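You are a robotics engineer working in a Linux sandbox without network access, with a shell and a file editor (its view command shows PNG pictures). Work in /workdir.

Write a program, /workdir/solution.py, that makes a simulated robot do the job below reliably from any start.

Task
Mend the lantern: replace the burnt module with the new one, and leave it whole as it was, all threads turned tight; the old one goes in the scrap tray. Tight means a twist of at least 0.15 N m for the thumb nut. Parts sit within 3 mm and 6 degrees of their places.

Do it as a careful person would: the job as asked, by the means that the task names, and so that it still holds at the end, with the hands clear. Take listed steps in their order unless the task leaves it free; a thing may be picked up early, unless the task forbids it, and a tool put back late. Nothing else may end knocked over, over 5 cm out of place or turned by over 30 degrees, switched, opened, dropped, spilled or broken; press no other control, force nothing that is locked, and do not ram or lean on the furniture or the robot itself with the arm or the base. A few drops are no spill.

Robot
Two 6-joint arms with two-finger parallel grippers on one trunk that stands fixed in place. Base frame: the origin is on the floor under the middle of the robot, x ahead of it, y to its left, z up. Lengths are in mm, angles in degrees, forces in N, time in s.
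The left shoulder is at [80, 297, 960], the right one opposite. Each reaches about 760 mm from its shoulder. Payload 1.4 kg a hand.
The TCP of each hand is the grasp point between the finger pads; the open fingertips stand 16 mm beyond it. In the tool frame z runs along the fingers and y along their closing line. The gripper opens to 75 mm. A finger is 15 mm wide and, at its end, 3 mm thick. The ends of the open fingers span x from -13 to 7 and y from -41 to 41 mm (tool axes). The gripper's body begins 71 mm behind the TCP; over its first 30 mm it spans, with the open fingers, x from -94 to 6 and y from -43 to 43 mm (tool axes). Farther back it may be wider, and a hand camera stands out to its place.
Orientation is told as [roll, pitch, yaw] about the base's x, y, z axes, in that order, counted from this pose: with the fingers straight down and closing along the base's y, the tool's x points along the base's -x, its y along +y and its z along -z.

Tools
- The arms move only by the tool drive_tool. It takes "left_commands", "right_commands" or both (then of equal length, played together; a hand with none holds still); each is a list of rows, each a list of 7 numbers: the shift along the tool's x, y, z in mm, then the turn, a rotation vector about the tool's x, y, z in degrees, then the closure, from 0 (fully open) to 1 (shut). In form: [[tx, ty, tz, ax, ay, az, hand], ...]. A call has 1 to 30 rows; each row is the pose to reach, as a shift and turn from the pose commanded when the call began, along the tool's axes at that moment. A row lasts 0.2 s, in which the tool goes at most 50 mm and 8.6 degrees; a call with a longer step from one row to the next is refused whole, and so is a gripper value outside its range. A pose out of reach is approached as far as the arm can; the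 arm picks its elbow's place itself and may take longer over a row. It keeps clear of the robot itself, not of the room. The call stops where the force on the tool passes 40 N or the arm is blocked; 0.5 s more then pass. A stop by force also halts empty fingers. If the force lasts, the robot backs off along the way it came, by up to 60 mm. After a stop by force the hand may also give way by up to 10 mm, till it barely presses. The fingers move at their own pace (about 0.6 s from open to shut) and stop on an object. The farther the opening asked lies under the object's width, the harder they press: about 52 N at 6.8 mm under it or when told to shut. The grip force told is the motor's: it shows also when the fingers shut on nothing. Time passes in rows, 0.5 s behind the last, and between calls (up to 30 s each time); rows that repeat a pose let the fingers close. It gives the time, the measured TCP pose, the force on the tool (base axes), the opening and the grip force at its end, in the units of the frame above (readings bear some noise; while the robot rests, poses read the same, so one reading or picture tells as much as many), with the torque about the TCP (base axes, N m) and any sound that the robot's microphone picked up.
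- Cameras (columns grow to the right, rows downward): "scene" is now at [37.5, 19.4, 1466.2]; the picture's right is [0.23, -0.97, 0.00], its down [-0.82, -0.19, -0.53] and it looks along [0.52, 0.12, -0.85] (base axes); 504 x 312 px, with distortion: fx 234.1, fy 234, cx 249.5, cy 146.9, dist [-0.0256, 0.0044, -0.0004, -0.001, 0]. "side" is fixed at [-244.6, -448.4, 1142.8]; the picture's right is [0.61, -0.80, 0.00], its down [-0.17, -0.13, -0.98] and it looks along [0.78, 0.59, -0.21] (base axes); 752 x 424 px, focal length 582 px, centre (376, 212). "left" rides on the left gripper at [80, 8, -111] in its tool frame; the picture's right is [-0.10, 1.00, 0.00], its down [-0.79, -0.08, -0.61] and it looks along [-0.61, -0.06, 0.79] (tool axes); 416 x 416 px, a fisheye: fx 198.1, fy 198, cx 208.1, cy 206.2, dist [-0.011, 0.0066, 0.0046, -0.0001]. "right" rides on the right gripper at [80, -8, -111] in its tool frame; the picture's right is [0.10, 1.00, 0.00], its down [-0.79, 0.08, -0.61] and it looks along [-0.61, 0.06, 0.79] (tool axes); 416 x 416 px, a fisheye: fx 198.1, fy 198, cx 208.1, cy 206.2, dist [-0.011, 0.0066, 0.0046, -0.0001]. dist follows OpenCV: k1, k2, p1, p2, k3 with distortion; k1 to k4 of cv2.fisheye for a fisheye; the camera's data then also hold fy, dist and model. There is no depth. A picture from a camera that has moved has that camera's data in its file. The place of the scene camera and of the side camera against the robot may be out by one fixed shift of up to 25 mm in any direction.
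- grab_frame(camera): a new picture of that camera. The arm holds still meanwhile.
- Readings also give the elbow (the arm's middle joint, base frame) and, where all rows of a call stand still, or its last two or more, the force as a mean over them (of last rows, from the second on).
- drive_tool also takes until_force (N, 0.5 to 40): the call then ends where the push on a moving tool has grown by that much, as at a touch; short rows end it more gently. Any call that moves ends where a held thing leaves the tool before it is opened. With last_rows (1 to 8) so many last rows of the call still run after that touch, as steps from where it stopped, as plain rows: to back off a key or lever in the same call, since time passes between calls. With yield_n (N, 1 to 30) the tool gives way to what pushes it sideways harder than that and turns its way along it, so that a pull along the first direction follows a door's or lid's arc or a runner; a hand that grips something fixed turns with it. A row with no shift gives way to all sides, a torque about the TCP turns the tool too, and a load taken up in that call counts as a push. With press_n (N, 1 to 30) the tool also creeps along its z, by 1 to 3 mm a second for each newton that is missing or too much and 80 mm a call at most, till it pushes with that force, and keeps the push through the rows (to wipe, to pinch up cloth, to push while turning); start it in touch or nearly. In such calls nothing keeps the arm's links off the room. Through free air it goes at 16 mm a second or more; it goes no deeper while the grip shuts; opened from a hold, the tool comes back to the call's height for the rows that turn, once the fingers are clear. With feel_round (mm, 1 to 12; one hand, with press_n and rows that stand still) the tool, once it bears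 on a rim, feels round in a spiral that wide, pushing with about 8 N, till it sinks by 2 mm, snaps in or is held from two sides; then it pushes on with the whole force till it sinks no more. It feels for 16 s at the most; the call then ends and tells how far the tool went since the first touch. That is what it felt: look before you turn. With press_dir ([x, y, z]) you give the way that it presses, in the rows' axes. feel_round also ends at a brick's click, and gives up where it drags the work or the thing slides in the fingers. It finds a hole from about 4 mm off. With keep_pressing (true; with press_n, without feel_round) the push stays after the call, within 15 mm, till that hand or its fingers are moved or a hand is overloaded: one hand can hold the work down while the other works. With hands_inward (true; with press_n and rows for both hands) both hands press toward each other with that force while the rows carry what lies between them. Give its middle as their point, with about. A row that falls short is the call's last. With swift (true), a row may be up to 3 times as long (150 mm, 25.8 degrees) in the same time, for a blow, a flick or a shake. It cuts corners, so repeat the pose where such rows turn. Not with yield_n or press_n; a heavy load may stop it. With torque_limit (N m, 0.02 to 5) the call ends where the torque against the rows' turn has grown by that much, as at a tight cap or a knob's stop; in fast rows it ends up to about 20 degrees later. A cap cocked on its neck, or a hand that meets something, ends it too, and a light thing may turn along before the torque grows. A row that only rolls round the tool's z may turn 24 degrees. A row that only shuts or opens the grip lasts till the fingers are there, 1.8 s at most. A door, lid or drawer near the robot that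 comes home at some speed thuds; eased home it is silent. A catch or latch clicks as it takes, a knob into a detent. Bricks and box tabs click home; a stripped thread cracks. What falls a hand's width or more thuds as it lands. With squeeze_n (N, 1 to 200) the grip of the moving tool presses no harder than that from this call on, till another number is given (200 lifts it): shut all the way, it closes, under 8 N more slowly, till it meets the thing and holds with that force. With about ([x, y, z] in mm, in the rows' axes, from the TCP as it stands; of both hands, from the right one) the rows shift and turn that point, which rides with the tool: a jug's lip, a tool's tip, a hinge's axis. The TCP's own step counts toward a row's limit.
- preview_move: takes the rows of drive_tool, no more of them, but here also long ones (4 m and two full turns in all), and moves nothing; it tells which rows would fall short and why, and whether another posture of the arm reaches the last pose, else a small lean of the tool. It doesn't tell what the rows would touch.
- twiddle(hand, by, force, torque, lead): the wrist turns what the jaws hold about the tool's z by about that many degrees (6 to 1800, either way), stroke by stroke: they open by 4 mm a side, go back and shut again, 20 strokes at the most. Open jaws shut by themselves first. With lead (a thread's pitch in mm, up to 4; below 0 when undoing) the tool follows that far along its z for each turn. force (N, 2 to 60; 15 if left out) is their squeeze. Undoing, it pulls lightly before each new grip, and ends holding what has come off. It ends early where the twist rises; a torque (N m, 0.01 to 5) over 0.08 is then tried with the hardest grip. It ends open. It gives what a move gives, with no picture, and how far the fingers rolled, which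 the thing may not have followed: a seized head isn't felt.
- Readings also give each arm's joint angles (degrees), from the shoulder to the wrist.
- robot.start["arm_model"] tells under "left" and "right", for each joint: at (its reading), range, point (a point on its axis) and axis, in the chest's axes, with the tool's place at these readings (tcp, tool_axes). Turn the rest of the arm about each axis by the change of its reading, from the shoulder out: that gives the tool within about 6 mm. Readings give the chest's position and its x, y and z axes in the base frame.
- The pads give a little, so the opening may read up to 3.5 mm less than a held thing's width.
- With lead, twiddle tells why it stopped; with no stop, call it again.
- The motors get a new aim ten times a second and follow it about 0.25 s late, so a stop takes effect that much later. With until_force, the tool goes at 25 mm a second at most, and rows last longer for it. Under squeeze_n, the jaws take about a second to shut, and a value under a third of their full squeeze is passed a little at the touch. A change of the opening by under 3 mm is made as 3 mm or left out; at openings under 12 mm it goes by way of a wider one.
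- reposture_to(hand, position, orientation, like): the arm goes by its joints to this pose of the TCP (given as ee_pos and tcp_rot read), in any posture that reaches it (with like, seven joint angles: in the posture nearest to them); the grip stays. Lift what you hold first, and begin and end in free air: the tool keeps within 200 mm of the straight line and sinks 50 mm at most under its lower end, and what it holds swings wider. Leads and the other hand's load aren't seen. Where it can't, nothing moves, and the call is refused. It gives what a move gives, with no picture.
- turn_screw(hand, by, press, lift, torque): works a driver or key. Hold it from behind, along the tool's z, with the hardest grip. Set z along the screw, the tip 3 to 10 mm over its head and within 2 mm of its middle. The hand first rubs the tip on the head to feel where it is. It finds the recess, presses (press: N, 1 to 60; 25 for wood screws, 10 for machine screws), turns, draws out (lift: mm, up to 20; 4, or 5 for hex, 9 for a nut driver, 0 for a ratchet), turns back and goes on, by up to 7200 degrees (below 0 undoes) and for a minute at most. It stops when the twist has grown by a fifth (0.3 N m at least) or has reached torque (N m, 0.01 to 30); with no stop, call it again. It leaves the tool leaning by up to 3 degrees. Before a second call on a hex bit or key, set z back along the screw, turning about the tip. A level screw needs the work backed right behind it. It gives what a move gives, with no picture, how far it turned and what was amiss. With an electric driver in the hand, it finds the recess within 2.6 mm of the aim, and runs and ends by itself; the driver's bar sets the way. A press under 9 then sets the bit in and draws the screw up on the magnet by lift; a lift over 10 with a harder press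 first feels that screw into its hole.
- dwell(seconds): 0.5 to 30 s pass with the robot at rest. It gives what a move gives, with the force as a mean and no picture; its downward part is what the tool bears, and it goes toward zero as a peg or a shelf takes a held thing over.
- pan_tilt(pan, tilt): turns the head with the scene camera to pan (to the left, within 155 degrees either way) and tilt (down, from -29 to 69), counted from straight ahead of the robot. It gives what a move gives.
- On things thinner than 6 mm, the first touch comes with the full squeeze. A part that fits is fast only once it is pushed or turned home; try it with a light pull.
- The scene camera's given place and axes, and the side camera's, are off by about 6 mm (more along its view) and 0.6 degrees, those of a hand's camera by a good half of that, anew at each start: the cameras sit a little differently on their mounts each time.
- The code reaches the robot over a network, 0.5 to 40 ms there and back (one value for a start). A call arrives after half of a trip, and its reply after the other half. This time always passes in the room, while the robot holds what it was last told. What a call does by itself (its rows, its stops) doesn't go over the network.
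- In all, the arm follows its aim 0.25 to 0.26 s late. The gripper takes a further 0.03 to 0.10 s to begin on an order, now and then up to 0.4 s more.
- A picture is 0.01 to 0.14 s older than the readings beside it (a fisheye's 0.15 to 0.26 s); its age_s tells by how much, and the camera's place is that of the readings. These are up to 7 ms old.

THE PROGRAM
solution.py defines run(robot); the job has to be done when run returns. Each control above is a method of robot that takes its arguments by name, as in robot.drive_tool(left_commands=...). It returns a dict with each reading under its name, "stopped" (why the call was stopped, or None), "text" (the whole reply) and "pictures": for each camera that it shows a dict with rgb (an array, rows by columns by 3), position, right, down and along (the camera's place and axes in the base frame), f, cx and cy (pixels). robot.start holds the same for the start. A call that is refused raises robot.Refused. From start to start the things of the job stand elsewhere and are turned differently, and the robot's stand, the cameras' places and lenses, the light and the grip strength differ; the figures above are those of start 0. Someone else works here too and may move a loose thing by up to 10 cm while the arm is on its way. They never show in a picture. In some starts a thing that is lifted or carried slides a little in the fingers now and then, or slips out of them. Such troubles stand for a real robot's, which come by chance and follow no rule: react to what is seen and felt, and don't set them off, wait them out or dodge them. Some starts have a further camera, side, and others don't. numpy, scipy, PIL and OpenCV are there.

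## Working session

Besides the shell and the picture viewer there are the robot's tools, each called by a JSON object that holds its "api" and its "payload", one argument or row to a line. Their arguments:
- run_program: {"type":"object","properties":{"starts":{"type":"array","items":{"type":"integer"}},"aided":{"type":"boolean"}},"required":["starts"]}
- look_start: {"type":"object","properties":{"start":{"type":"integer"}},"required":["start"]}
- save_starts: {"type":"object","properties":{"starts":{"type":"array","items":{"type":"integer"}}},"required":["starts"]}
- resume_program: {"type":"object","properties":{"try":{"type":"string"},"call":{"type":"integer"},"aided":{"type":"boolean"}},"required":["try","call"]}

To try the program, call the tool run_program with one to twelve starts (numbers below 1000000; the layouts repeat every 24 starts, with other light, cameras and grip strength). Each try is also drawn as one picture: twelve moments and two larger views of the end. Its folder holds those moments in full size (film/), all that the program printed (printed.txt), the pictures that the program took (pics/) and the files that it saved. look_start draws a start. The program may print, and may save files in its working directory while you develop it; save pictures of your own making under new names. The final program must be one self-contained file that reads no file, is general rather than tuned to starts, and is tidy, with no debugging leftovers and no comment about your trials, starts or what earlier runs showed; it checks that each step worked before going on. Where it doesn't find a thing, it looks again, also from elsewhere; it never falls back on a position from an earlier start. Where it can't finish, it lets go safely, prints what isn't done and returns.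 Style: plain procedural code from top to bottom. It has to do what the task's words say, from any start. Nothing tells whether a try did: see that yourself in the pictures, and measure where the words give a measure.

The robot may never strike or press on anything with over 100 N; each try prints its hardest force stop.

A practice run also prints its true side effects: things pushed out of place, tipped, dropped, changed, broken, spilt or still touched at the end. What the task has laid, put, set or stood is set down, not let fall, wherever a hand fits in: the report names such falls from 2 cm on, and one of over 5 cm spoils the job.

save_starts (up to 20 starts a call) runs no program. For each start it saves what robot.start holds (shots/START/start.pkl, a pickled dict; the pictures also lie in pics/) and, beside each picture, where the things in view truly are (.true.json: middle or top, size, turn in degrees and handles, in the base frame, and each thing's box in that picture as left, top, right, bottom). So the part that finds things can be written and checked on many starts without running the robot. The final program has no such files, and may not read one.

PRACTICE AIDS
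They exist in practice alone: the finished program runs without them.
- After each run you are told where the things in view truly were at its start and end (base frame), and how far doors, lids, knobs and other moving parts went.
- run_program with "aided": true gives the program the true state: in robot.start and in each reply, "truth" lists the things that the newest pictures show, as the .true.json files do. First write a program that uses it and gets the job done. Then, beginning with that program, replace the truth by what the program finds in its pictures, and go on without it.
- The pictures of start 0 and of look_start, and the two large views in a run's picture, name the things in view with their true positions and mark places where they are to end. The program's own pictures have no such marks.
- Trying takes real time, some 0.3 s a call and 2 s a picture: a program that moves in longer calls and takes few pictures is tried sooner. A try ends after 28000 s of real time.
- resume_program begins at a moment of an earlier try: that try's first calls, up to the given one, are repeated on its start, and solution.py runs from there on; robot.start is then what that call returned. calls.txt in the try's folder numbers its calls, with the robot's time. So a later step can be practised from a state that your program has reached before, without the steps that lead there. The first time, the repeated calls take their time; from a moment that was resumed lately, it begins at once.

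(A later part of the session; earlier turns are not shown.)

```bash
cd /workdir; cat src/c_cam.py src/d_see.py
```

```text
# ---------------------------------------------------------------- pictures

def camera_place(raw):
    return pose(raw["position"], squared(np.column_stack([raw["right"], raw["down"], raw["along"]])))


def develop(raw):
    """A picture with its lens, and maps that tell how far each pixel is of a colour."""
    rgb = cv2.GaussianBlur(raw["rgb"].astype(np.float32), (0, 0), 0.6)
    pic = Box(rgb=rgb, raw=raw["rgb"], focal=np.array([raw["f"], raw.get("fy", raw["f"])]), centre=np.array([raw["cx"], raw["cy"]]),
              lens=np.array(raw.get("dist", np.zeros(5))), fisheye=raw.get("model") == "fisheye",
              place=camera_place(raw))
    r, g, b = np.moveaxis(rgb, 2, 0)
    total = r + g + b + 12
    pic.green = ramp((g - r) / total, 0.04, 0.10)
    warm = ramp((r - g) / total, 0.07, 0.15) * ramp(total, 90, 130)
    pic.orange = warm * ramp((g - b) / total, 0.03, 0.08)
    pic.red = ramp((r - g) / total, 0.15, 0.25) * ramp((g - b) / total, 0.08, 0.04)
    pic.level = np.median(g[pic.green > 0.9]) if (pic.green > 0.9).any() else 130.0
    pic.dark = ramp(np.maximum(r, g) / pic.level, 0.85, 0.65) * (1 - pic.green) * (1 - warm)
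    pic.coloured = np.maximum(pic.green, warm)
    pic.grey = (1 - pic.coloured) * (1 - pic.dark)
    pic.not_grey = 1 - pic.grey
    pic.pale = ramp(rgb.min(2) / pic.level, 0.58, 1.3)
    pic.yellow = (np.minimum(r, g) - b) / total
    lines = cv2.morphologyEx(rgb.min(2) / pic.level, cv2.MORPH_TOPHAT, np.ones((7, 7), np.uint8))
    pic.glass = cv2.dilate(ramp(lines, 0.06, 0.25), np.ones((3, 3), np.uint8))
    pic.hidden = np.zeros_like(total)
    pic.not_pale, pic.not_orange, pic.not_green = 1 - pic.pale, 1 - pic.orange, 1 - pic.green
    return pic


def project(pic, points):
    """Pixels of points in the camera's frame."""
    x, y, z, k = points[..., 0], points[..., 1], points[..., 2], pic.lens
    if pic.fisheye:
        radius = np.hypot(x, y) + 1e-9
        angle = np.arctan2(radius, z)
        s = angle * angle
        scale = angle * (1 + s * (k[0] + s * (k[1] + s * (k[2] + s * k[3])))) / radius
        u, v = x * scale, y * scale
    else:
        x, y = x / np.maximum(z, 1), y / np.maximum(z, 1)
        s = np.minimum(x * x + y * y, 4)
        scale = 1 + s * (k[0] + s * (k[1] + s * k[4]))
        u = x * scale + 2 * k[2] * x * y + k[3] * (s + 2 * x * x)
        v = y * scale + k[2] * (s + 2 * y * y) + 2 * k[3] * x * y
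    return np.stack([u, v], -1) * pic.focal + pic.centre


def sample(image, pixels):
    grid = np.atleast_2d(pixels).astype(np.float32)
    grid = grid[None] if grid.ndim == 2 else grid
    values = cv2.remap(image, grid[..., 0], grid[..., 1], cv2.INTER_LINEAR, borderMode=cv2.BORDER_CONSTANT)
    return values[0] if np.ndim(pixels) < 3 else values


def paint(pic, pixels, grow=0):
    mask = np.zeros(pic.rgb.shape[:2], np.uint8)
    polygon = [np.round(np.clip(pixels, -2000, 2000) * 8).astype(np.int32)]
    cv2.fillPoly(mask, polygon, 1, shift=3)
    if grow:
        cv2.polylines(mask, polygon, True, 1, 2 * grow, shift=3)
    return mask.astype(np.float32)


def outline(pic, T, solid):
    """Points along the silhouette of a convex solid, their pixels and their outward normals."""
    points = put(T, solid)
    ahead = points.mean(0) / np.linalg.norm(points.mean(0))
    across = np.cross([0, 1, 0], ahead)
    across /= np.linalg.norm(across)
    flat = np.column_stack([points @ across, points @ np.cross(ahead, across)]) / np.maximum(points @ ahead, 1)[:, None]
    hull = cv2.convexHull((flat * 1000).astype(np.float32), returnPoints=False)[:, 0]
    hull = np.r_[hull, hull[0]]
    length = np.r_[0, np.cumsum(np.linalg.norm(np.diff(project(pic, points[hull]), axis=0), axis=1) + 1e-6)]
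    marks = np.linspace(0, length[-1], int(np.clip(length[-1] / 2.5, 24, 300)), endpoint=False)
    rim = np.column_stack([np.interp(marks, length, solid[hull, i]) for i in range(3)])
    pixels = project(pic, put(T, rim))
    return rim, pixels, normals_of(np.roll(pixels, -1, 0) - np.roll(pixels, 1, 0))


def normals_of(tangents):
    return np.column_stack([tangents[:, 1], -tangents[:, 0]]) / (np.linalg.norm(tangents, axis=1)[:, None] + 1e-9)


def find_edges(pic, pixels, normals, inside, outside, reach):
    """Along each normal, the place where the one colour gives way to the other, and its trust."""
    along = np.arange(-reach - 3, reach + 3.01, 0.5)
    grid = pixels[:, None] + along[None, :, None] * normals[:, None]
    colour, count = sample(pic.rgb, grid), len(along) - 12
    match = sample(inside, grid)[:, 1:1 + count] * sample(outside, grid)[:, 11:11 + count]
    slope = np.linalg.norm(colour[:, 8:8 + count] - colour[:, 4:4 + count], axis=2)
    best = (match * slope / (1 + (along[6:-6] / (reach + 1)) ** 2)).argmax(1)
    each = np.arange(len(pixels))
    window = colour[each[:, None], best[:, None] + np.arange(13)]
    beyond = window[:, 10:].mean(1)
    contrast = window[:, :3].mean(1) - beyond
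    share = np.einsum("ijk,ik->ij", window - beyond[:, None], contrast) / ((contrast ** 2).sum(1)[:, None] + 1e-6)
    fine = 0.5 * (share[:, 3:10].sum(1) - 3.5)
    trust = match[each, best] * ramp(np.linalg.norm(contrast, axis=1), 15, 40) * (np.abs(fine) < 1.2)
    return pixels + (along[6 + best] + fine)[:, None] * normals, trust


def find_ridges(pic, pixels, normals, reach):
    """Along each normal, the middle of a thin pale line, and its trust."""
    along = np.arange(-reach - 4, reach + 4.01, 0.5)
    shade = sample(pic.rgb.min(2) / pic.level, pixels[:, None] + along[None, :, None] * normals[:, None])
    core = (shade[:, 6:-10] + shade[:, 8:-8] + shade[:, 10:-6]) / 3
    height = core - np.maximum(shade[:, :-16], shade[:, 16:])
    best = (height / (1 + (along[8:-8] / (reach + 1)) ** 2)).argmax(1)
    each = np.arange(len(pixels))
    window = shade[each[:, None], best[:, None] + np.arange(17)]
    window = np.maximum(window - window[:, 8:9] + 0.6 * np.abs(height[each, best])[:, None], 0)[:, 2:-2]
    fine = 0.5 * (window @ np.arange(-6, 7)) / (window.sum(1) + 1e-6)
    return pixels + (along[8 + best] + fine)[:, None] * normals, ramp(height[each, best], 0.06, 0.2)


def fit_edges(pic, place_of, measure, spread, reaches):
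    """Fits the numbers x so that the model at place_of(x) lies on the picture's edges.

    measure(T, reach) gives model points, edge pixels, normals and trust; spread is the covariance of x before the fit.
    """
    x, prior = np.zeros(len(spread)), np.linalg.inv(spread)
    for reach in reaches:
        points, edges, normals, trust = measure(place_of(x), reach)

        def misses(values):
            return ((project(pic, put(place_of(values), points)) - edges) * normals).sum(1)

        slopes = np.column_stack([(misses(x + 0.01 * unit) - misses(x - 0.01 * unit)) / 0.02 for unit in np.eye(len(x))])
        for width in (reach, reach / 3, reach / 4):
            miss = misses(x)
            weight = 2 * trust / (1 + (miss / width) ** 2)
            normal = slopes.T @ (slopes * weight[:, None]) + prior
            x = x - np.linalg.solve(normal, slopes.T @ (weight * miss) + prior @ x)
    miss = misses(x)
    return Box(x=x, T=place_of(x), support=float((trust * (np.abs(miss) < 0.8)).sum()), count=len(miss),
               rms=float(np.sqrt((weight * miss ** 2).sum() / (weight.sum() + 1e-9))), spread=np.linalg.inv(normal))


def solid_edges(pic, T, faces, reach):
    """Edges of solids given as (points, colour inside, colour outside), the nearer ones last."""
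    cover, found = pic.hidden, []
    for solid, inside, outside in reversed(faces):
        rim, pixels, normals = outline(pic, T, solid)
        shown = sample(cover, pixels) < 0.5
        if inside == "glass":
            edges, trust = find_ridges(pic, pixels, normals, reach)
        else:
            edges, trust = find_edges(pic, pixels, normals, getattr(pic, inside), getattr(pic, outside), reach)
            cover = np.maximum(cover, paint(pic, pixels, 2))
        found.append((rim, edges, normals, trust * shown))
    return [np.concatenate(column) for column in zip(*found)]


def finger_edge(width):
    """Points along both fingers' outlines in the tool's frame, and the way the outline runs there."""
    counts = [10, 8, 4, 2, 2, 10, 14, 5]
    points = np.vstack([a + np.outer((np.arange(n) + 0.5) / n, b - a) for a, b, n in zip(FINGER, FINGER[1:], counts)])
    ways = np.repeat(np.diff(FINGER, axis=0), counts, 0)
    points, mirror = points + [0, width / 2, 0], np.array([1, -1, 1])
    return np.vstack([points, points * mirror]), np.vstack([ways, -ways * mirror])


def finger_mask(pic, arm, width):
    """Where the gripper hides the room in its own camera."""
    seen = inv(arm.mount)
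    mask = paint(pic, project(pic, put(seen, GRIPPER_EDGE)), 2)
    for side in (1, -1):
        rim = np.vstack([[-70, 0, -50], FINGER, [5, 30, -70], [5, 0, -75]]) + [0, width / 2, 0]
        mask = np.maximum(mask, paint(pic, project(pic, put(seen, rim * [1, side, 1])), 2))
    return mask


def look(job, arm):
    """A picture from the hand's camera, with the tool's pose as far as it is known."""
    reply = job.robot.grab_frame(camera=arm.side)
    pic = develop(reply["pictures"][arm.side])
    pic.tool, pic.width = true_pose(job, arm), opening(job, arm)
    pic.place = pic.tool @ arm.mount
    pic.hidden = finger_mask(pic, arm, pic.width)
    keep(job, arm, reply, pic)
    return pic


def fit_mount(arm, pic):
    """Finds how the camera sits on the hand from the outline of the open fingers."""
    points, ways = finger_edge(pic.width)
    nominal = arm.mount[:3, :3]
    place = np.array([80, 8 if arm.side == "left" else -8, -111.3])

    def measure(T, reach):
        pixels = project(pic, put(T, points))
        normals = normals_of(project(pic, put(T, points + 0.01 * ways)) - pixels)
        edges, trust = find_edges(pic, pixels, normals, pic.dark, pic.coloured, reach)
        return points, edges, normals, trust

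    return fit_edges(pic, lambda x: inv(pose(place + x[:3], turn(x[3:]) @ nominal)), measure,
                     np.diag([4, 4, 4, 0.3, 0.3, 0.3]) ** 2, (14, 9, 6, 4, 3, 2))


# ---------------------------------------------------------------- the things
# Each thing's frame stands at the middle of its foot.

BASE = [(prism([(7.3, 62.2, 36.25, 24.8), (43.4, 62.2, 36.25, 24.8), (46, 60.4, 34.4, 23)]), "orange", "green")]
SEAT = [(lathe([(46, 24.8), (50.4, 24.8), (52, 23.3)]), "dark", "orange")]
ROD_TIPS = [(lathe([(117.5, 2.5), (128, 2.5)], (x, 0)), "pale", "coloured") for x in RODS]
HOOD = [(prism([(8.3, 61.2, 29.25, 22.5), (11.1, 61.2, 29.25, 22.5)]), "orange", "green")]
NUT = [(lathe([(5, 12.1), (15, 12.1)]), "dark", "coloured")]
GLOBE = [(lathe([(0.5, 27.7)]), "glass", "green"), (lathe([(64, 27.7)]), "glass", "green")]
REFLECTOR = [(lathe([(8, 23.3), (16, 9)]), "pale", "not_pale")]
MODULE = [(lathe([(0, 20), (11, 20)]), "grey", "not_grey"), (lathe([(30, 7), (40, 7)]), "grey", "not_grey")]
BURNT = [(lathe([(0, 20), (11, 20)]), "not_green", "green")]
TRAY = [(prism([(1, 59, 49, 8), (26, 60, 50, 8)]), "red", "green")]


def placed(faces, T):
    return [(put(T, solid), inside, outside) for solid, inside, outside in faces]


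def make_thing(name, faces, size, enough, grip=0, across=0, wide=FULL_OPENING, seat=(0, 0), entry=0):
    """size: half length, half width, height. enough: edge points that show it. grip: the TCP's height over its foot.

    across: the opening that holds it. wide: the opening that passes it. seat: x and z of its place in the lantern.
    entry: the height in the lantern at which it meets what guides it.
    """
    return Box(name=name, faces=faces, size=size, enough=enough, grip=grip, across=across, wide=wide, entry=entry,
               seat=pose([seat[0], 0, seat[1]]), round=size[0] == size[1], pose=None, held=None, fitted=seat[1] > 0)


def make_things(job):
    job.lantern = make_thing("lantern", [], (62, 36, 135), 35, 126, 57.3)
    job.tray = make_thing("scrap tray", TRAY, (66, 56, 26), 30)
    job.nuts = [make_thing("thumb nut", NUT, (12, 12, 15), 10, 19, 22, 44, (x, 116), 128) for x in RODS]
    job.hood = make_thing("hood", HOOD, (61, 29, 31), 40, 22, 57.3, 75, (0, 104), 121.5)
    job.globe = make_thing("globe", GLOBE, (28.5, 28.5, 64), 25, 54, 56, 75, (0, 46), 74)
    job.reflector = make_thing("reflector", REFLECTOR, (23, 23, 16), 15, 18, 43.2, 62, (0, 63), 92)
    job.burnt = make_thing("burnt module", BURNT, (20, 20, 40), 12, 34, 13, 36, (0, 52), 60)
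    job.module = make_thing("new module", MODULE, (20, 20, 40), 15, 34, 13, 36, (0, 52), 60)
    job.module.fitted = False
    job.things = [job.lantern, job.tray, *job.nuts, job.hood, job.globe, job.reflector, job.burnt, job.module]
    dress_lantern(job)


def dress_lantern(job):
    """Sets the lantern's model to the parts that are on it."""
    faces = list(BASE)
    if job.hood.fitted:
        faces += placed(HOOD, job.hood.seat)
    elif not job.reflector.fitted:
        faces += SEAT
    for nut, tip in zip(job.nuts, ROD_TIPS):
        faces += placed(NUT, nut.seat) if nut.fitted else [tip]
    job.lantern.faces = faces


# ---------------------------------------------------------------- finding things

def search(pic, thing, around, within, count=4):
    """The poses on the bench, near a place, at which the picture best shows the thing's outline."""
    camera, found = inv(pic.place), []
    step = 2.5 * np.linalg.norm(put(camera, [*around, BENCH])) / pic.focal[0]
    marks = np.arange(-50 + step / 2, 50 + step / 2, step)
    shifts = np.array([(x, y, 0) for x in marks for y in marks])
    tiles = np.arange(-round(within / 100), round(within / 100) + 1) * 100
    for tile in (around + np.array([x, y]) for x in tiles for y in tiles):
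        if put(camera, [*tile, BENCH])[2] < 50:
            continue
        for yaw in [0] if thing.round else np.arange(0, 180, np.clip(1.5 * step, 8, 15)):
            T, score, total = upright(*tile, BENCH, yaw), np.zeros(len(shifts)), 0
            for solid, inside, outside in thing.faces:
                rim, _, normals = outline(pic, camera @ T, solid)
                few = slice(None, None, len(rim) // 30 + 1)
                pixels = project(pic, put(camera, put(T, rim[few]) + shifts[:, None]))
                depth, height = (0, 5) if inside == "glass" else (1.7, 2.2)
                match = sample(getattr(pic, inside), pixels - depth * normals[few]) * (1 - sample(pic.hidden, pixels))
                score += len(rim) * (match * sample(pic.green, pixels + height * normals[few])).mean(1)
                total += len(rim)
            found.append((score.max() / total, pose(shifts[score.argmax()]) @ T))
    best = []
    for score, T in sorted(found, key=lambda item: -item[0]):
        if score > 0.1 and len(best) < count and all(apart(T, other) > 30 for _, other in best):
            best.append((score, T))
    return best


def apart(A, B):
    return float(np.linalg.norm(A[:2, 3] - B[:2, 3]))


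def sight(job, arm, thing, pic=None, stray=0.5, reaches=(12, 7, 4, 2.5)):
    """Looks at a thing that stands on the bench, and corrects its place and the arm's joint offsets together.

    stray tells how far (mm, degrees) it may have moved since the last look.
    """
    pic = pic or look(job, arm)
    spread = arm.spread.copy()
    spread[:6, :6] += np.diag(0.04 ** 2 + 0.25 ** 2 * np.minimum(arm.travel / 15, 1))
    if arm.watched is not thing:
        spread[6:], spread[:, 6:], stray = 0, 0, max(stray, 5)
    spread[6:, 6:] += np.eye(3) * stray ** 2
    q = true_joints(job, arm)

    def place_of(x):
        return inv(forward(arm, q + x[:6]) @ arm.mount) @ thing.pose @ upright(x[6], x[7], 0, x[8])

    fit = fit_edges(pic, place_of, lambda T, reach: solid_edges(pic, T, thing.faces, reach), spread, reaches)
    seen(job, arm, thing, pic, fit)
    if fit.support < thing.enough:
        return False
    arm.offset, arm.spread, arm.travel, arm.watched = arm.offset + fit.x[:6], fit.spread, np.zeros(6), thing
    thing.pose = thing.pose @ upright(fit.x[6], fit.x[7], 0, fit.x[8])
    return True


def sight_held(job, arm, pic, slip=0.5, reaches=(6, 4, 2.5)):
    """Finds how the load sits between the fingers; slip is how far (mm, degrees) it may have shifted."""
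    part, from_camera = arm.load, inv(arm.mount)
    fit = fit_edges(pic, lambda x: from_camera @ pose(x[:3], turn(x[3:])) @ part.held,
                    lambda T, reach: solid_edges(pic, T, part.faces, reach),
                    np.diag([slip, 0.4, slip, 0.3, slip, 0.4]) ** 2, reaches)
    seen_held(job, arm, part, pic, fit)
    if fit.support >= part.enough:
        part.held = arm.mount @ fit.T
    for solid, inside, _ in part.faces:
        if inside != "glass":
            pic.hidden = np.maximum(pic.hidden, paint(pic, outline(pic, from_camera @ part.held, solid)[1], 2))
    return fit.support >= part.enough


def stripe_turn(pic, T):
    """By how much the module at T is turned, up to quarter turns: its pin holes lie under the gaps between its strips."""
    offsets = np.radians(np.arange(-54, 55, 3.0))
    angles = offsets + np.radians(bearing(inv(T)[:3, 3]))
    points = np.array([np.column_stack([7 * np.cos(angles), 7 * np.sin(angles), np.full(len(angles), z)]) for z in range(16, 31, 2)])
    yellow = sample(pic.yellow, project(pic, put(T, points))).mean(0)
    waves = np.column_stack([np.cos(4 * angles), np.sin(4 * angles), np.ones(len(angles)), offsets ** 2])
    return bearing(-np.linalg.lstsq(waves, yellow, rcond=None)[0]) / 4


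def plan_view(pic, image, z=BENCH):
    """A picture's map of the level z: one cell for each point of GRID."""
    points = put(inv(pic.place), np.dstack([GRID, np.full(GRID.shape[:2], z)]))
    pixels = project(pic, points)
    pixels[points[..., 2] < 0.3 * np.linalg.norm(points, axis=2)] = -10
    return sample(image, pixels)
```

```bash
cd /workdir; cat src/e_plan.py src/f_handle.py; cat w/dev.py w/ehead.py w/mk.sh w/lg.sh w/e18.py
```

```text
# ---------------------------------------------------------------- keeping clear

def rim_points(thing):
    """Points round a thing's foot."""
    a, b, _ = thing.size
    return prism([(0, a, b, 0.8 * b)])[::3]


def hand_points(width, load=None):
    """Points on the outside of the hand and its load, in the tool's frame."""
    side = np.vstack([FINGER_HULL + [0, width / 2, 0], HAND_HULL])
    return np.vstack([side, side * [1, -1, 1]] + ([put(load.held, rim_points(load))] if load else []))


def standing(job, skip=()):
    return [thing for thing in job.things if thing.pose is not None and thing.held is None and not thing.fitted
            and not any(thing is other for other in skip)]


def beside(thing, points):
    """How far points lie outside a thing, seen from above."""
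    a, b, _ = thing.size
    corner = b if thing.round else 20
    beyond = np.abs(put(inv(thing.pose), points)[..., :2]) - [a - corner, b - corner]
    return np.linalg.norm(np.maximum(beyond, 0), axis=-1) - corner


def on_map(chart, points):
    return sample(chart, ((points[..., :2] - GRID[0, 0]) / CELL)[..., ::-1])


def clearance(job, points, skip=()):
    """How near sets of points come to the things on the bench."""
    gap = np.maximum(CLUTTER_RANGE - on_map(job.clutter, points), points[..., 2] - BENCH - CLUTTER_HEIGHT)
    for thing in standing(job, skip):
        gap = np.minimum(gap, np.maximum(beside(thing, points), points[..., 2] - BENCH - thing.size[2]))
    return gap.min(-1)


def travel(job, arm, goal, width=None):
    """Takes the hand to a pose, no higher over the things on the way than it has to be."""
    start = true_pose(job, arm)
    path = [start] + line(arm, start, goal, 16)
    hull = hand_points(max(opening(job, arm), width or 0), arm.load)
    points, own = np.array([put(T, hull) for T in path]), np.array([T[2, 3] for T in path])
    need = np.zeros(len(path))
    for thing in standing(job):
        under = (BENCH + thing.size[2] + 10 - points[..., 2]) * (beside(thing, points) < 22)
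        need = np.maximum(need, (under.max(1) > 0) * (own + under.max(1)))
    need = np.max([np.r_[need[1:], 0], need, np.r_[0, need[:-1]]], 0)
    level = np.maximum(own, np.minimum(np.maximum.accumulate(need), np.maximum.accumulate(need[::-1])[::-1]))
    poses = [raised(T, lift) for T, lift in zip(path, level - own)]
    last = poses[0]
    rows = [last] * 2 if level[0] > own[0] + 2 else []
    for T, after in zip(poses[1:], poses[2:] + [None]):
        if after is None or np.linalg.norm(after[:3, 3] - last[:3, 3]) > 40 or np.linalg.norm(turn_of((inv(last) @ after)[:3, :3])) > 8.4:
            rows.append(T)
            last = T
    rows += ([last] * 2 + line(arm, last, goal, 20) if level[-1] > own[-1] + 2 else []) + [goal]
    if not follow(job, arm, rows, width):
        raise Trouble("the arm was stopped on its way")


# ---------------------------------------------------------------- taking and setting down

def miss_of(job, arm, goal):
    return float(np.linalg.norm(true_pose(job, arm)[:2, 3] - goal[:2, 3]))


def holding(job, arm):
    return arm.load is not None and abs(opening(job, arm) - arm.load.across) < 3.5


def close_on(job, arm, part, place):
    """Shuts the fingers on a part that stands at a place; False if they do not find it there."""
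    set_grip(job, arm, part.across - SQUEEZE, 3)
    if abs(opening(job, arm) - part.across) > 3.5:
        return False
    part.held, arm.load = inv(true_pose(job, arm)) @ place, part
    part.held[1, 3] = 0
    return True


def let_go(job, arm, width):
    set_grip(job, arm, width, 3)
    if arm.load:
        arm.load.held, arm.load = None, None


def rise(job, arm, height, step=20):
    return move(job, arm, raised(true_pose(job, arm), height), step=step)


def reach_for(job, arm, guide, grip, over):
    """Lowers the open fingers round a part, steered by the sight of the guide; grip is the tool's pose in its frame."""
    for height, tolerance in ((over, 3.0), (0, 1.5)):
        for _ in range(3):
            lower(job, arm, raised(guide.pose @ grip, height))
            if not sight(job, arm, guide):
                return False
            if miss_of(job, arm, guide.pose @ grip) < tolerance:
                break
    return miss_of(job, arm, guide.pose @ grip) < 4


def watch(job, arm, stray=0.5, slip=0.2):
    """The pose of the load in the lantern's frame, from one picture of both."""
    pic = look(job, arm)
    sight_held(job, arm, pic, slip)
    sight(job, arm, job.lantern, pic, stray)
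    T = inv(job.lantern.pose) @ true_pose(job, arm) @ arm.load.held
    say('     PART in L',T[:3,3].round(2),'yaw',yaw_of(T),'tilt',T[:2,2]*57.3)
    return T


def load_at(job, arm, height, yaw, aim=(0, 0, 0)):
    """The tool's pose with the load at a height over its place in the lantern."""
    return job.lantern.pose @ upright(arm.load.seat[0, 3] + aim[0], aim[1], height, yaw + aim[2]) @ inv(arm.load.held)


def wiggle(job, arm, T, radius, twist):
    """Circles round a pose, turning to and fro."""
    phases = np.radians(np.arange(1, 17) * 45.0)
    sizes = np.minimum(np.arange(1, 17) / 6, 1)
    path = [pose(T[:3, 3] + size * radius * np.array([np.cos(phase), np.sin(phase), 0]),
                 turn([0, 0, size * twist * np.sin(2 * phase)]) @ T[:3, :3]) for phase, size in zip(phases, sizes)]
    follow(job, arm, path + [T, T])


def fit_in(job, arm, yaw, dips, offset=(0,0,0)):
    """Lowers the load into its place, correcting by sight after each miss; True once it is down."""
    part, aim = arm.load, np.zeros(3)
    home = part.seat[2, 3]
    lower(job, arm, load_at(job, arm, part.entry + 6, yaw))
    watch(job, arm)
    for attempt in range(dips):
        jitter = np.zeros(3) if attempt < 2 else min(0.3 * attempt, 1.5) * np.array([np.cos(2.4 * attempt), np.sin(2.4 * attempt), 0])
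        jitter = jitter + offset
        lower(job, arm, load_at(job, arm, part.entry + 1, yaw, aim + jitter), 5)
        T = watch(job, arm);now(job,*NAMES[part.name])
        if T[2, 3] < part.entry - 2.5:
            move(job, arm, load_at(job, arm, home - 2, yaw, aim + jitter), step=4)
            T = watch(job, arm);now(job,*NAMES[part.name])
            if T[2, 3] > home + 2:
                say('WIGGLE')
                wiggle(job, arm, load_at(job, arm, T[2, 3] - 6, yaw), 3, 2)
                T = watch(job, arm);now(job,*NAMES[part.name],'lantern base')
            if T[2, 3] < home + 2:
                return True
        aim = np.clip(aim + 0.7 * (jitter - [*(T - part.seat)[:2, 3], wrap(yaw_of(T) - yaw)]), -3, 3)
    return False


# development helpers, appended to the library for experiments
import pickle, time, os
np.set_printoptions(precision=2,suppress=True,linewidth=190)
_LOG=[None,0,0]
def say(*a):
    if _LOG[0] is None: _LOG[0]=open('log.txt','w')
    print(*[round(float(v),2) if isinstance(v,(float,np.floating)) else v for v in a],file=_LOG[0],flush=True)
def trace(job,arm,rows):
    r=job.reading;h=arm.side;_LOG[1]+=1
    extra=[l for l in r['text'].split('\n') if not l.startswith(('left_','right_','t:','chest','head','left joints','right joints'))]
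    T=true_pose(job,arm)
    say('  .',_LOG[1],'t',r['t'],len(rows),h[0],T[:3,3].round(1),round(tool_yaw(T),1),'F',r[h+'_ft_force'],r[h+'_wrist_torque'],'o',r[h+'_opening'],r[h+'_grasp_force'],extra or '')
def keep(job,arm,reply,pic):
    _LOG[1]+=1;_LOG[2]=_LOG[1];job.truth=reply.get('truth',[])
    os.makedirs('k',exist_ok=True);pic.n=_LOG[1]
    pickle.dump(dict(raw=list(reply['pictures'].values())[0],truth=job.truth,reading=job.reading,arm=arm and vars(_pack(arm,{})),tool=getattr(pic,'tool',None),width=getattr(pic,'width',None)),open('k/%03d.pkl'%_LOG[1],'wb'))
def truth(job,*names):
    for t in job.truth:
        if t['name'] in names and 'centre' in t: say('      TRUE',t['name'],t['centre'],t['yaw'],t['tilt'],t['foot_top_z'])
def _pack(o,memo):
    import types
    if isinstance(o,Box) or isinstance(o,types.SimpleNamespace):
        if id(o) not in memo:
            memo[id(o)]=n=types.SimpleNamespace() if isinstance(o,Box) else Box()
            vars(n).update({k:_pack(v,memo) for k,v in vars(o).items() if k!='robot'})
        return memo[id(o)]
    return [_pack(v,memo) for v in o] if isinstance(o,list) else o
def save_state(job,name='state'):
    pickle.dump(vars(_pack(job,{})),open('%s.pkl'%name,'wb'));say('STATE',name,'after call',_LOG[1])
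def load_state(robot,run,name='state'):
    import types
    job=_pack(types.SimpleNamespace(**pickle.load(open(f'/workdir/runs/{run}/{name}.pkl','rb'))),{});job.robot=robot;return job
def now(job,*names):
    job.truth=job.reading.get('truth',[])
    say('      NOW',*['%s %s %s t%s f%s;'%(t['name'][-6:],','.join(str(int(v)) for v in t['centre']),int(t['yaw']),t['tilt'],int(t['foot_top_z'][0])) for t in job.truth if t['name'] in names and 'centre' in t])
def load_pic_state(robot,run,n):
    d=pickle.load(open(f'/workdir/runs/{run}/k/%03d.pkl'%n,'rb'));_LOG[1]=n
    return Box(robot=robot,reading=d['reading'],arm=Box(**d['arm']))
def seen(job,arm,thing,pic,fit):
    if job is not None: say('  SEE',getattr(pic,'n',0),getattr(thing,'name',''),'rms',fit.rms,'sup',int(fit.support),'/',fit.count,'dq',fit.x[:6],'dW',fit.x[6:],'->',(thing.pose@upright(fit.x[6],fit.x[7],0,fit.x[8]))[:2,3].round(1),round(yaw_of(thing.pose)+fit.x[8],1))
def seen_held(job,arm,part,pic,fit):
    if job is not None:
        H=arm.mount@fit.T;say('  HELD',getattr(pic,'n',0),part.name,'rms',fit.rms,'sup',int(fit.support),'/',fit.count,'dx',fit.x,'at',H[:3,3].round(1),'tilt',round(180-tilt_of(H),1))
NAMES={'new module':['new module'],'burnt module':['burnt module'],'hood':['lantern hood'],'globe':['lantern globe'],'reflector':['cone reflector'],'thumb nut':['thumb nut'],'lantern':['lantern base']}
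def old_state(robot,run,name,n):
    old=load_state(robot,run,name);_LOG[1]=n
    job=Box(robot=robot,reading=old.reading);make_things(job);arm=job.arm=old.arm;arm.load=arm.watched=None;arm.mounted=90
    job.lantern.pose=old.L.pose;job.clutter=np.zeros(GRID.shape[:2],np.float32)
    return job,arm
def from_truth(job,shift=(-5,-1.5)):
    job.truth=job.robot.start['truth'] if 'truth' in job.robot.start else []
    say([(t['name'],t.get('centre')) for t in job.truth])
def take(job,arm,part,yaw,lean=0):
    grip=inv(part.pose)@tool_pose(part.pose[:3,3]+[0,0,part.grip],yaw,lean);over=part.size[2]+24-part.grip
    travel(job,arm,raised(part.pose@grip,over+40),part.wide)
    assert sight(job,arm,part)
    assert reach_for(job,arm,part,grip,over)
    if part is job.module:
        for k in range(2):
            pic=look(job,arm);d=stripe_turn(pic,inv(pic.place)@part.pose);say('stripe',d);part.pose=part.pose@upright(0,0,0,d)
    assert close_on(job,arm,part,part.pose);say('held',part.held[:3,3])
    rise(job,arm,20,8);assert sight_held(job,arm,look(job,arm),1)
def stroke(job,arm,N,z0,z1,a,b,width,wait,step=20,rest=1,**k):
    n=int(abs(b-a)/step)+1
    path=[tool_pose([*N[:2],BENCH+z0],a)]*wait+[tool_pose([*N[:2],BENCH+z0+(z1-z0)*i/n],a+(b-a)*i/n) for i in range(1,n+1)]
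    return follow(job,arm,path+path[-1:]*rest,width,swift=step>8,**k)
def nowrel(job):
    T={}
    for t in job.reading['truth']:
        if 'centre' in t: T.setdefault(t['name'],[]).append(t)
    b=T['lantern base'][0];h=T.get('lantern hood',[b])[0]
    say('   REL base',b['centre'][:2],b['yaw'],b['tilt'],'hood',h['foot_top_z'],h['tilt'],'nuts',[(n['centre'][:2],wrap(n['yaw']-b['yaw']),n['foot_top_z'][0]) for n in T.get('thumb nut',[]) if n['foot_top_z'][0]>800])
def nut_height(job,arm,pic,nut):
    T0=inv(true_pose(job,arm)@arm.mount)@job.lantern.pose@nut.seat
    f=fit_edges(pic,lambda x:T0@pose(x),lambda T,r:solid_edges(pic,T,NUT,r),np.diag([.1,.1,3])**2,(6,4,2.5));say('   NUT z',f.x,f.support);return f.x[2]
#!/bin/bash
# builds an experimental solution.py: library + dev helpers + experiment file
cd /workdir; cat src/0_head.py src/[a-y]_*.py w/dev.py > w/lib.py; cat w/lib.py w/ehead.py $1 > solution.py; python3 -m py_compile solution.py
#!/bin/bash
# lg.sh run [grep -v pattern] : compact log
grep -v "${2:-^$}" /workdir/runs/$1/log.txt | sed 's/\[ */[/g; s/  */ /g; s/, /,/g; s/np.float64//g' | cut -c1-${3:-150}
def spin(job,arm,nut,count,first):
    L=job.lantern
    for k in range(count):
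        N=put(L.pose,nut.seat[:3,3]);mid=outward(arm,N);a,b=mid+106,mid-106;z=nut.seat[2,3]+19
        ok=stroke(job,arm,N,z,z-.6,a,b,18,3 if k or not first else 0,torque_limit=.12);nowrel(job)
        if not ok: return
        nut.seat[2,3]=max(nut.seat[2,3]-.59,116);nut.fitted=True;arm.load=nut.held=None;dress_lantern(job)
        stroke(job,arm,N,z,z,b,a,44,2)
        pic=look(job,arm);assert sight(job,arm,L,pic,stray=2);nut_height(job,arm,pic,nut)
def run(robot):
    job=load_state(robot,'026_start0','nuton');_LOG[1]=365;arm=job.arm;L=job.lantern
    job.nuts[1].seat[2,3]=122
    spin(job,arm,job.nuts[1],9,True)
    rise(job,arm,30)
    part=job.nuts[0];take(job,arm,part,0)
    N=put(L.pose,[-47,0,0]);mid=outward(arm,N);a,b=mid+106,mid-106
    yaw=yaw_of(part.pose)+a-yaw_of(L.pose);part.seat[2,3]=122
    travel(job,arm,load_at(job,arm,140,yaw));watch(job,arm,3,.5)
    assert fit_in(job,arm,yaw,6)
    spin(job,arm,part,9,True)
    save_state(job,'both')
    for k in range(3):
        N=put(L.pose,[-47,0,0]);mid=outward(arm,N)
        for j in range(6):
            stroke(job,arm,N,134,134,mid+106-35*j,mid+106-35*j-35,18,0 if j else 3,step=12,rest=2);nowrel(job)
        stroke(job,arm,N,135,135,mid-104,mid+106,44,2);assert sight(job,arm,L,stray=4)
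```

```bash
cd /workdir; tail -n 45 runs/027_start0/calls.txt | cut -c1-200; w/lg.sh 027_start0 | tail -n 60; cat w/e5.py; cat w/km.py w/off.py
```

```text
384 515.6 s drive_tool
385 515.6 s grab_frame
386 517.6 s drive_tool
387 517.6 s grab_frame
388 519.6 s drive_tool
389 519.6 s grab_frame
390 521.0 s drive_tool
391 522.3 s drive_tool
392 522.3 s grab_frame
393 526.8 s drive_tool
394 526.9 s grab_frame
395 529.2 s drive_tool
396 529.3 s grab_frame
397 531.6 s drive_tool
398 531.7 s grab_frame
399 532.9 s drive_tool
400 532.9 s grab_frame
401 536.9 s drive_tool
402 540.2 s drive_tool
403 540.2 s grab_frame
404 541.8 s drive_tool
405 544.0 s drive_tool
406 545.5 s drive_tool
407 547.0 s drive_tool
408 548.5 s drive_tool
409 550.1 s drive_tool
410 551.6 s drive_tool
411 554.9 s drive_tool
412 554.9 s grab_frame
413 557.1 s drive_tool
414 558.6 s drive_tool
415 560.2 s drive_tool
416 561.7 s drive_tool
417 563.2 s drive_tool
418 564.8 s drive_tool
419 568.1 s drive_tool
420 568.1 s grab_frame
421 570.3 s drive_tool
422 571.8 s drive_tool
423 573.3 s drive_tool
424 574.9 s drive_tool
425 576.4 s drive_tool
426 577.9 s drive_tool
427 581.2 s drive_tool
428 581.2 s grab_frame
 . 397 t 531.6 9 l [399.9 237.3 882.8] 110.9 F [1.5,-0.6,0.9] [0.01,-0.01,-0.01] o 22.6 41.1 
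 HELD 398 thumb nut rms 0.23 sup 17 / 43 dx [0.07 0.07 0.08 -0.01 0.02 -0. ] at [-0.3 0. 18.9] tilt 0.2
 SEE 398 lantern rms 0.28 sup 142 / 342 dq [0.03 -0.04 -0.05 -0.12 0.07 -0.01] dW [0.12 -0.11 0. ] -> [444.3 222.9] -17.7
 PART in L [-46.01 0.67 124.36] yaw 128.33 tilt [-0.31 0.01]
 NOW mb nut 407,242,870 -150 t1 f862; mb nut 497,216,867 28 t0 f859;
 . 399 t 532.9 3 l [400.3 238.2 882.2] 110.5 F [1.8,1.4,6.4] [-0.14,0.24,-0.02] o 22.6 40.7 
 HELD 400 thumb nut rms 0.22 sup 20 / 43 dx [-0. 0.1 0.04 -0.01 0.01 -0. ] at [-0.3 0.1 18.9] tilt 0.1
 SEE 400 lantern rms 0.28 sup 144 / 342 dq [-0.05 -0. 0.05 -0.02 -0.21 0.1 ] dW [-0.42 0.47 -0.45] -> [444. 223.4] -18.2
 PART in L [-46.37 0.17 123.24] yaw 128.56 tilt [-0.56 0.08]
 NOW mb nut 407,242,870 -149 t1 f862; mb nut 497,216,867 28 t1 f860;
 . 401 t 536.9 13 l [401.2 241.5 881.2] -115.4 F [3.9,0.7,0.2] [-0.03,0.18,0.04] o 22.6 31.2 
 REL base [452.0,230.0] -16.0 1 hood [844.0,876.0] 1 nuts [([406.0,242.0],3.0,861.0),([497.0,216.0],44.0,860.0)]
 . 402 t 540.2 14 l [397.7 236. 880.8] 96.6 F [2.7,-1.2,0.1] [-0.04,0.04,-0.04] o 44.5 0.1 
 SEE 403 lantern rms 0.34 sup 174 / 351 dq [0.14 0.18 0.08 -0.22 0.16 0.03] dW [0.68 0.95 0. ] -> [445. 224.1] -18.2
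 NUT z [0.03 0.02 -0.14] 39.69
 . 404 t 541.8 15 l [400.9 237.1 879. ] 83.4 F [0.3,-0.5,1.5] [0.05,-0.14,-0.09] o 21.8 25.6 ['stopped in row 6 (left hand): the torque grew by the am
 REL base [452.0,231.0] -16.0 0 hood [844.0,875.0] 0 nuts [([407.0,244.0],-11.0,861.0),([497.0,218.0],45.0,859.0)]
STATE both after call 404
 . 405 t 544.0 8 l [399.4 238. 878.4] 61.5 F [-3.9,0.4,2.4] [-0.13,-0.12,0.01] o 21.8 25.5 
 REL base [452.0,231.0] -16.0 0 hood [844.0,875.0] 0 nuts [([407.0,244.0],-33.0,861.0),([497.0,218.0],45.0,859.0)]
 . 406 t 545.5 5 l [398.7 239.3 878.4] 26.6 F [-3.9,1.0,1.2] [-0.11,0.01,0.04] o 21.6 25.1 
 REL base [452.0,231.0] -16.0 0 hood [844.0,875.0] 0 nuts [([407.0,244.0],-68.0,861.0),([497.0,218.0],45.0,859.0)]
 . 407 t 547.0 5 l [398.7 241.1 877.9] -8.4 F [-3.5,1.5,1.9] [-0.18,0.04,0.03] o 21.6 26.3 
 REL base [452.0,231.0] -16.0 0 hood [844.0,875.0] 0 nuts [([406.0,243.0],-103.0,861.0),([497.0,218.0],45.0,859.0)]
 . 408 t 548.5 5 l [399.7 243.1 878.2] -43.3 F [3.2,1.9,2.4] [-0.15,0.13,0.07] o 21.6 25.9 
 REL base [452.0,231.0] -16.0 0 hood [844.0,876.0] 0 nuts [([406.0,243.0],-138.0,861.0),([497.0,217.0],45.0,859.0)]
 . 409 t 550.1 5 l [400.2 242.6 878. ] -78.5 F [2.7,2.2,3.4] [-0.13,0.22,0.06] o 21.6 25.5 
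 REL base [451.0,230.0] -16.0 1 hood [844.0,877.0] 1 nuts [([406.0,242.0],-173.0,861.0),([496.0,216.0],45.0,860.0)]
 . 410 t 551.6 5 l [402. 242.6 877.5] -113.3 F [4.2,0.4,1.3] [-0.05,0.22,0.04] o 21.6 25.8 
 REL base [451.0,230.0] -16.0 1 hood [844.0,876.0] 1 nuts [([406.0,242.0],152.0,861.0),([496.0,217.0],45.0,860.0)]
 . 411 t 554.9 14 l [398.5 237.9 874.2] 96.6 F [3.1,-0.4,-0.3] [-0.03,0.03,-0.05] o 43.5 0.1 
 SEE 412 lantern rms 0.39 sup 175 / 360 dq [0.03 -0. -0.03 -0.1 0.11 -0.03] dW [0.31 0.81 0.6 ] -> [445.5 224.8] -17.6
 . 413 t 557.1 8 l [400.6 240.2 873.7] 61.8 F [-3.2,-0.3,-0.7] [-0.08,-0.04,0.07] o 22.7 31.1 
 REL base [452.0,231.0] -16.0 0 hood [844.0,875.0] 0 nuts [([406.0,244.0],117.0,861.0),([497.0,218.0],45.0,859.0)]
 . 414 t 558.6 5 l [400.7 240.1 873.8] 26.9 F [-2.2,1.2,-0.2] [-0.12,-0.02,0.07] o 22.7 30.5 
 REL base [452.0,231.0] -16.0 0 hood [844.0,875.0] 0 nuts [([406.0,244.0],81.0,860.0),([497.0,218.0],45.0,859.0)]
 . 415 t 560.2 5 l [401. 241.3 873.5] -8.3 F [-4.3,1.2,0.6] [-0.26,0.0,0.08] o 22.7 30.5 
 REL base [451.0,231.0] -16.0 0 hood [844.0,875.0] 0 nuts [([406.0,243.0],45.0,860.0),([497.0,218.0],45.0,859.0)]
 . 416 t 561.7 5 l [402. 241.7 873.6] -43.4 F [4.9,0.5,0.5] [-0.06,0.25,0.0] o 22.7 30.3 
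 REL base [451.0,231.0] -16.0 0 hood [844.0,876.0] 0 nuts [([406.0,243.0],10.0,860.0),([497.0,218.0],45.0,859.0)]
 . 417 t 563.2 5 l [402.1 241.9 873.1] -78.6 F [4.2,0.5,0.4] [-0.05,0.29,0.08] o 22.7 30.6 
 REL base [451.0,231.0] -15.0 0 hood [844.0,875.0] 0 nuts [([406.0,243.0],-27.0,860.0),([497.0,218.0],44.0,859.0)]
 . 418 t 564.8 5 l [401.7 241.5 872.9] -113.1 F [3.7,1.0,0.5] [-0.02,0.03,0.03] o 22.7 29.5 
 REL base [451.0,231.0] -15.0 0 hood [844.0,875.0] 0 nuts [([406.0,243.0],-62.0,860.0),([497.0,218.0],44.0,859.0)]
 . 419 t 568.1 14 l [399.6 237.7 874.2] 96.6 F [-0.3,0.9,-0.2] [-0.07,-0.05,-0.07] o 43.7 0.1 
 SEE 420 lantern rms 0.39 sup 175 / 359 dq [0.01 -0.06 -0.04 0. -0.06 0. ] dW [0.05 0.18 0.81] -> [445.6 225. ] -16.7
 . 421 t 570.3 8 l [400.5 239. 874.4] 61.6 F [-4.4,0.6,0.4] [-0.03,-0.02,0.05] o 22.9 30.4 
 REL base [451.0,231.0] -15.0 0 hood [844.0,875.0] 0 nuts [([406.0,243.0],-97.0,860.0),([497.0,219.0],44.0,859.0)]
 . 422 t 571.8 5 l [400.5 239.8 874.5] 26.3 F [-4.4,0.0,-0.1] [-0.11,-0.24,0.03] o 22.9 30.7 
 REL base [451.0,231.0] -15.0 0 hood [844.0,875.0] 0 nuts [([406.0,243.0],-131.0,860.0),([497.0,219.0],44.0,859.0)]
 . 423 t 573.3 5 l [400.5 240.7 874.2] -8.1 F [-3.7,0.2,0.0] [-0.18,-0.05,0.03] o 22.9 30.7 
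 REL base [451.0,231.0] -15.0 0 hood [844.0,875.0] 0 nuts [([406.0,243.0],-165.0,860.0),([497.0,218.0],44.0,859.0)]
 . 424 t 574.9 5 l [401.3 241.6 874.5] -43.6 F [4.1,1.3,-0.1] [-0.11,0.08,0.07] o 22.9 30.7 
 REL base [451.0,231.0] -15.0 0 hood [844.0,876.0] 0 nuts [([406.0,243.0],159.0,860.0),([496.0,218.0],44.0,859.0)]
 . 425 t 576.4 5 l [401.5 241.8 874. ] -78.3 F [4.8,0.1,0.9] [-0.04,0.07,0.06] o 22.9 30.8 
 REL base [451.0,231.0] -15.0 0 hood [844.0,875.0] 0 nuts [([406.0,243.0],125.0,860.0),([496.0,219.0],44.0,859.0)]
 . 426 t 577.9 5 l [401.8 241.3 873.3] -113.3 F [4.5,0.8,-0.5] [-0.02,0.05,0.03] o 22.9 29.9 
 REL base [451.0,231.0] -15.0 0 hood [844.0,875.0] 0 nuts [([406.0,243.0],90.0,860.0),([496.0,219.0],45.0,859.0)]
 . 427 t 581.2 14 l [399.1 237.9 874.8] 96.4 F [2.1,0.4,-0.5] [0.0,0.07,0.01] o 43.8 0.0 
 SEE 428 lantern rms 0.43 sup 170 / 361 dq [-0.01 0.06 0.04 0.03 0.03 0.01] dW [-0.5 -0.58 0.37] -> [445. 224.5] -16.4
BASE=prism([(z,62.03,36.2,23.9) for z in (6.5,44.5)])
HOOD=prism([(z,61.6,29.35,23.1) for z in (112.1,115.05)])
NUTS=[lathe([(121.1,12.05),(131,12.05)],(s*47,0)) for s in(-1,1)]
FACES=[(BASE,'orange','green',1),(HOOD,'orange','green',1),(NUTS[0],'dark','coloured',1),(NUTS[1],'dark','coloured',1)]
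ALL=('thumb nut','lantern base','lantern hood','lantern globe','cone reflector','burnt module','new module')
def down(job,arm,p,yaw,lean=0,**k):
    return move(job,arm,tool_pose(p,yaw,lean),**k)
def stroke(job,arm,N,z0,z1,a,b,width,wait,**k):
    n=int(abs(b-a)/20)+1
    path=[tool_pose([*N[:2],BENCH+z0],a)]*wait+[tool_pose([*N[:2],BENCH+z0+(z1-z0)*i/n],a+(b-a)*i/n) for i in range(1,n+1)]
    path+=path[-1:]
    return follow(job,arm,path,[1-width/75]*len(path),swift=True,**k)
def here(job,arm):
    T=true_pose(job,arm);return T[:3,3],tool_yaw(T)
def rise(job,arm,z,step=15,**k):
    p,y=here(job,arm);return down(job,arm,[*p[:2],BENCH+z],y,step=step,**k)
def rel(job,arm):
    T=inv(job.L.pose)@true_pose(job,arm);say('     tool in L',T[:3,3].round(1),turn_of(T[:3,:3]@FINGERS_DOWN).round(1))
def run(robot):
    job=Box(robot=robot,reading=robot.start);arm=job.arm=make_arm(job,'left');t0=time.time()
    tr=[t for t in robot.start['truth'] if t['name']=='lantern base'][0]
    L=job.L=Box(name='L',pose=upright(*tr['centre'][:2],740,tr['yaw']))
    down(job,arm,[350,340,930],0)
    f=fit_mount(arm,look(job,arm));say(f.x,f.rms,f.support);arm.mount=inv(f.T)
    down(job,arm,put(L.pose,[0,0,175]),0);assert sight(job,arm,L,FACES,(6,3),(16,10,6,4,2.5))
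    for s,spot in((-1,(350,350)),(1,(350,400))):
        N=put(L.pose,[47*s,0,0]);mid=bearing(N[:2]-[60,300]);a,b=mid-108,mid+108
        down(job,arm,N+[0,0,160],b,width=44);sight(job,arm,L,FACES)
        down(job,arm,N+[0,0,155],a,width=44);sight(job,arm,L,FACES)
        N=put(L.pose,[47*s,0,0]);z=135.
        down(job,arm,N+[0,0,z],a,step=8);assert sight(job,arm,L,FACES);rel(job,arm)
        for k in range(14):
            N=put(L.pose,[47*s,0,0])
            stroke(job,arm,N,z,z+.6+(2.5 if k>=10 else 0),a,b,18,3);z+=.6;now(job,'thumb nut','lantern base')
            if k>=10:
                rise(job,arm,z+6,step=3,learn=False);now(job,'thumb nut','lantern base')
                o,P=arm.offset.copy(),arm.spread.copy()
                sight(job,arm,L,FACES[:2],(3,3));rel(job,arm)
                if put(inv(L.pose),here(job,arm)[0])[2]>z+3.5 and [t for t in job.truth if t['name']=='lantern base'][0]['tilt']<1: break
                arm.offset,arm.spread=o,P
                rise(job,arm,z,step=3,learn=False)
            stroke(job,arm,N,z,z,b,a,44,2)
            if k%3==0: assert sight(job,arm,L,FACES[:2],(3,3));rel(job,arm)
        rise(job,arm,175,step=8);sight(job,arm,L,FACES[:2],(2,2));now(job,'thumb nut','lantern base')
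        down(job,arm,[*spot,915],0);look(job,arm)
        down(job,arm,[*spot,740+19+15],0);look(job,arm)
        down(job,arm,[*spot,740+19-2],0,step=5,learn=False);now(job,'thumb nut');look(job,arm)
        set_grip(job,arm,44,2);look(job,arm);now(job,'thumb nut')
        rise(job,arm,60);look(job,arm);rise(job,arm,175,step=35)
        save_state(job,'n%d'%s)
    say(time.time()-t0)
import sys,pickle,cv2,numpy as np
# km.py out cols scale box run n n n ...
out,cols,sc,box,run=sys.argv[1],int(sys.argv[2]),float(sys.argv[3]),sys.argv[4],sys.argv[5]
ims=[]
for n in sys.argv[6:]:
    r=run
    if '/' in n: r,n=n.split('/')
    im=pickle.load(open(f'runs/{r}/k/%03d.pkl'%int(n),'rb'))['raw']['rgb'][...,::-1]
    if box!='-':
        x0,y0,x1,y1=map(int,box.split(','));im=im[y0:y1,x0:x1]
    im=cv2.resize(np.ascontiguousarray(im),None,fx=sc,fy=sc,interpolation=cv2.INTER_CUBIC);cv2.putText(im,n,(3,14),0,.5,(0,255,255));ims.append(im)
h,w=max(i.shape[0] for i in ims),max(i.shape[1] for i in ims)
W=np.zeros((h*((len(ims)+cols-1)//cols),w*cols,3),np.uint8)
for k,im in enumerate(ims): W[h*(k//cols):h*(k//cols)+im.shape[0],w*(k%cols):w*(k%cols)+im.shape[1]]=im
cv2.imwrite(out,W)
import sys;sys.path.insert(0,'/workdir/w')
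from lib import *
from scipy.optimize import least_squares
def load(run,n):
    d=pickle.load(open(f'/workdir/runs/{run}/k/%03d.pkl'%n,'rb'));pic=develop(d['raw']);arm=Box(**d['arm'])
    pic.tool,pic.width,pic.n=d['tool'],d['width'],n;pic.place=pic.tool@arm.mount;pic.hidden=finger_mask(pic,arm,pic.width);pic.truth=d['truth'];pic.arm=arm;pic.reading=d['reading']
    return pic
def tr(pic,name,k=0):
    t=[t for t in pic.truth if t['name']==name and 'centre' in t][k];return upright(*t['centre'][:2],t['foot_top_z'][0],t['yaw'])
def fit6(pic,T0,faces,sig=(6,6,3,1,1,3),reaches=(10,6,4,2.5,2.5),mid=60):
    return fit_edges(pic,lambda x:T0@pose([0,0,mid])@pose(x[:3],turn(x[3:]))@pose([0,0,-mid]),lambda T,r:solid_edges(pic,T,faces,r),np.diag(sig)**2.,reaches)
def draw(pic,items,box=(110,70,300,300),sc=3):
    im=cv2.resize(np.ascontiguousarray(pic.raw[box[1]:box[3],box[0]:box[2],::-1]),None,fx=sc,fy=sc,interpolation=cv2.INTER_CUBIC)
    for T,solid in items:
        px=outline(pic,T,solid)[1] if len(solid)>8 else project(pic,put(T,solid))
        for p in (px-box[:2]+.5)*sc-.5: cv2.circle(im,tuple(np.round(p*8).astype(int)),6,(255,0,255),-1,cv2.LINE_AA,3)
    cv2.putText(im,str(pic.n),(3,14),0,.5,(0,255,255));return im
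def sheet(ims,cols,out='/workdir/w/a.png'):
    h,w=max(i.shape[0] for i in ims),max(i.shape[1] for i in ims)
    W=np.zeros((h*((len(ims)+cols-1)//cols),w*cols,3),np.uint8)
    for k,im in enumerate(ims): W[h*(k//cols):h*(k//cols)+im.shape[0],w*(k%cols):w*(k%cols)+im.shape[1]]=im
    cv2.imwrite(out,W)
```

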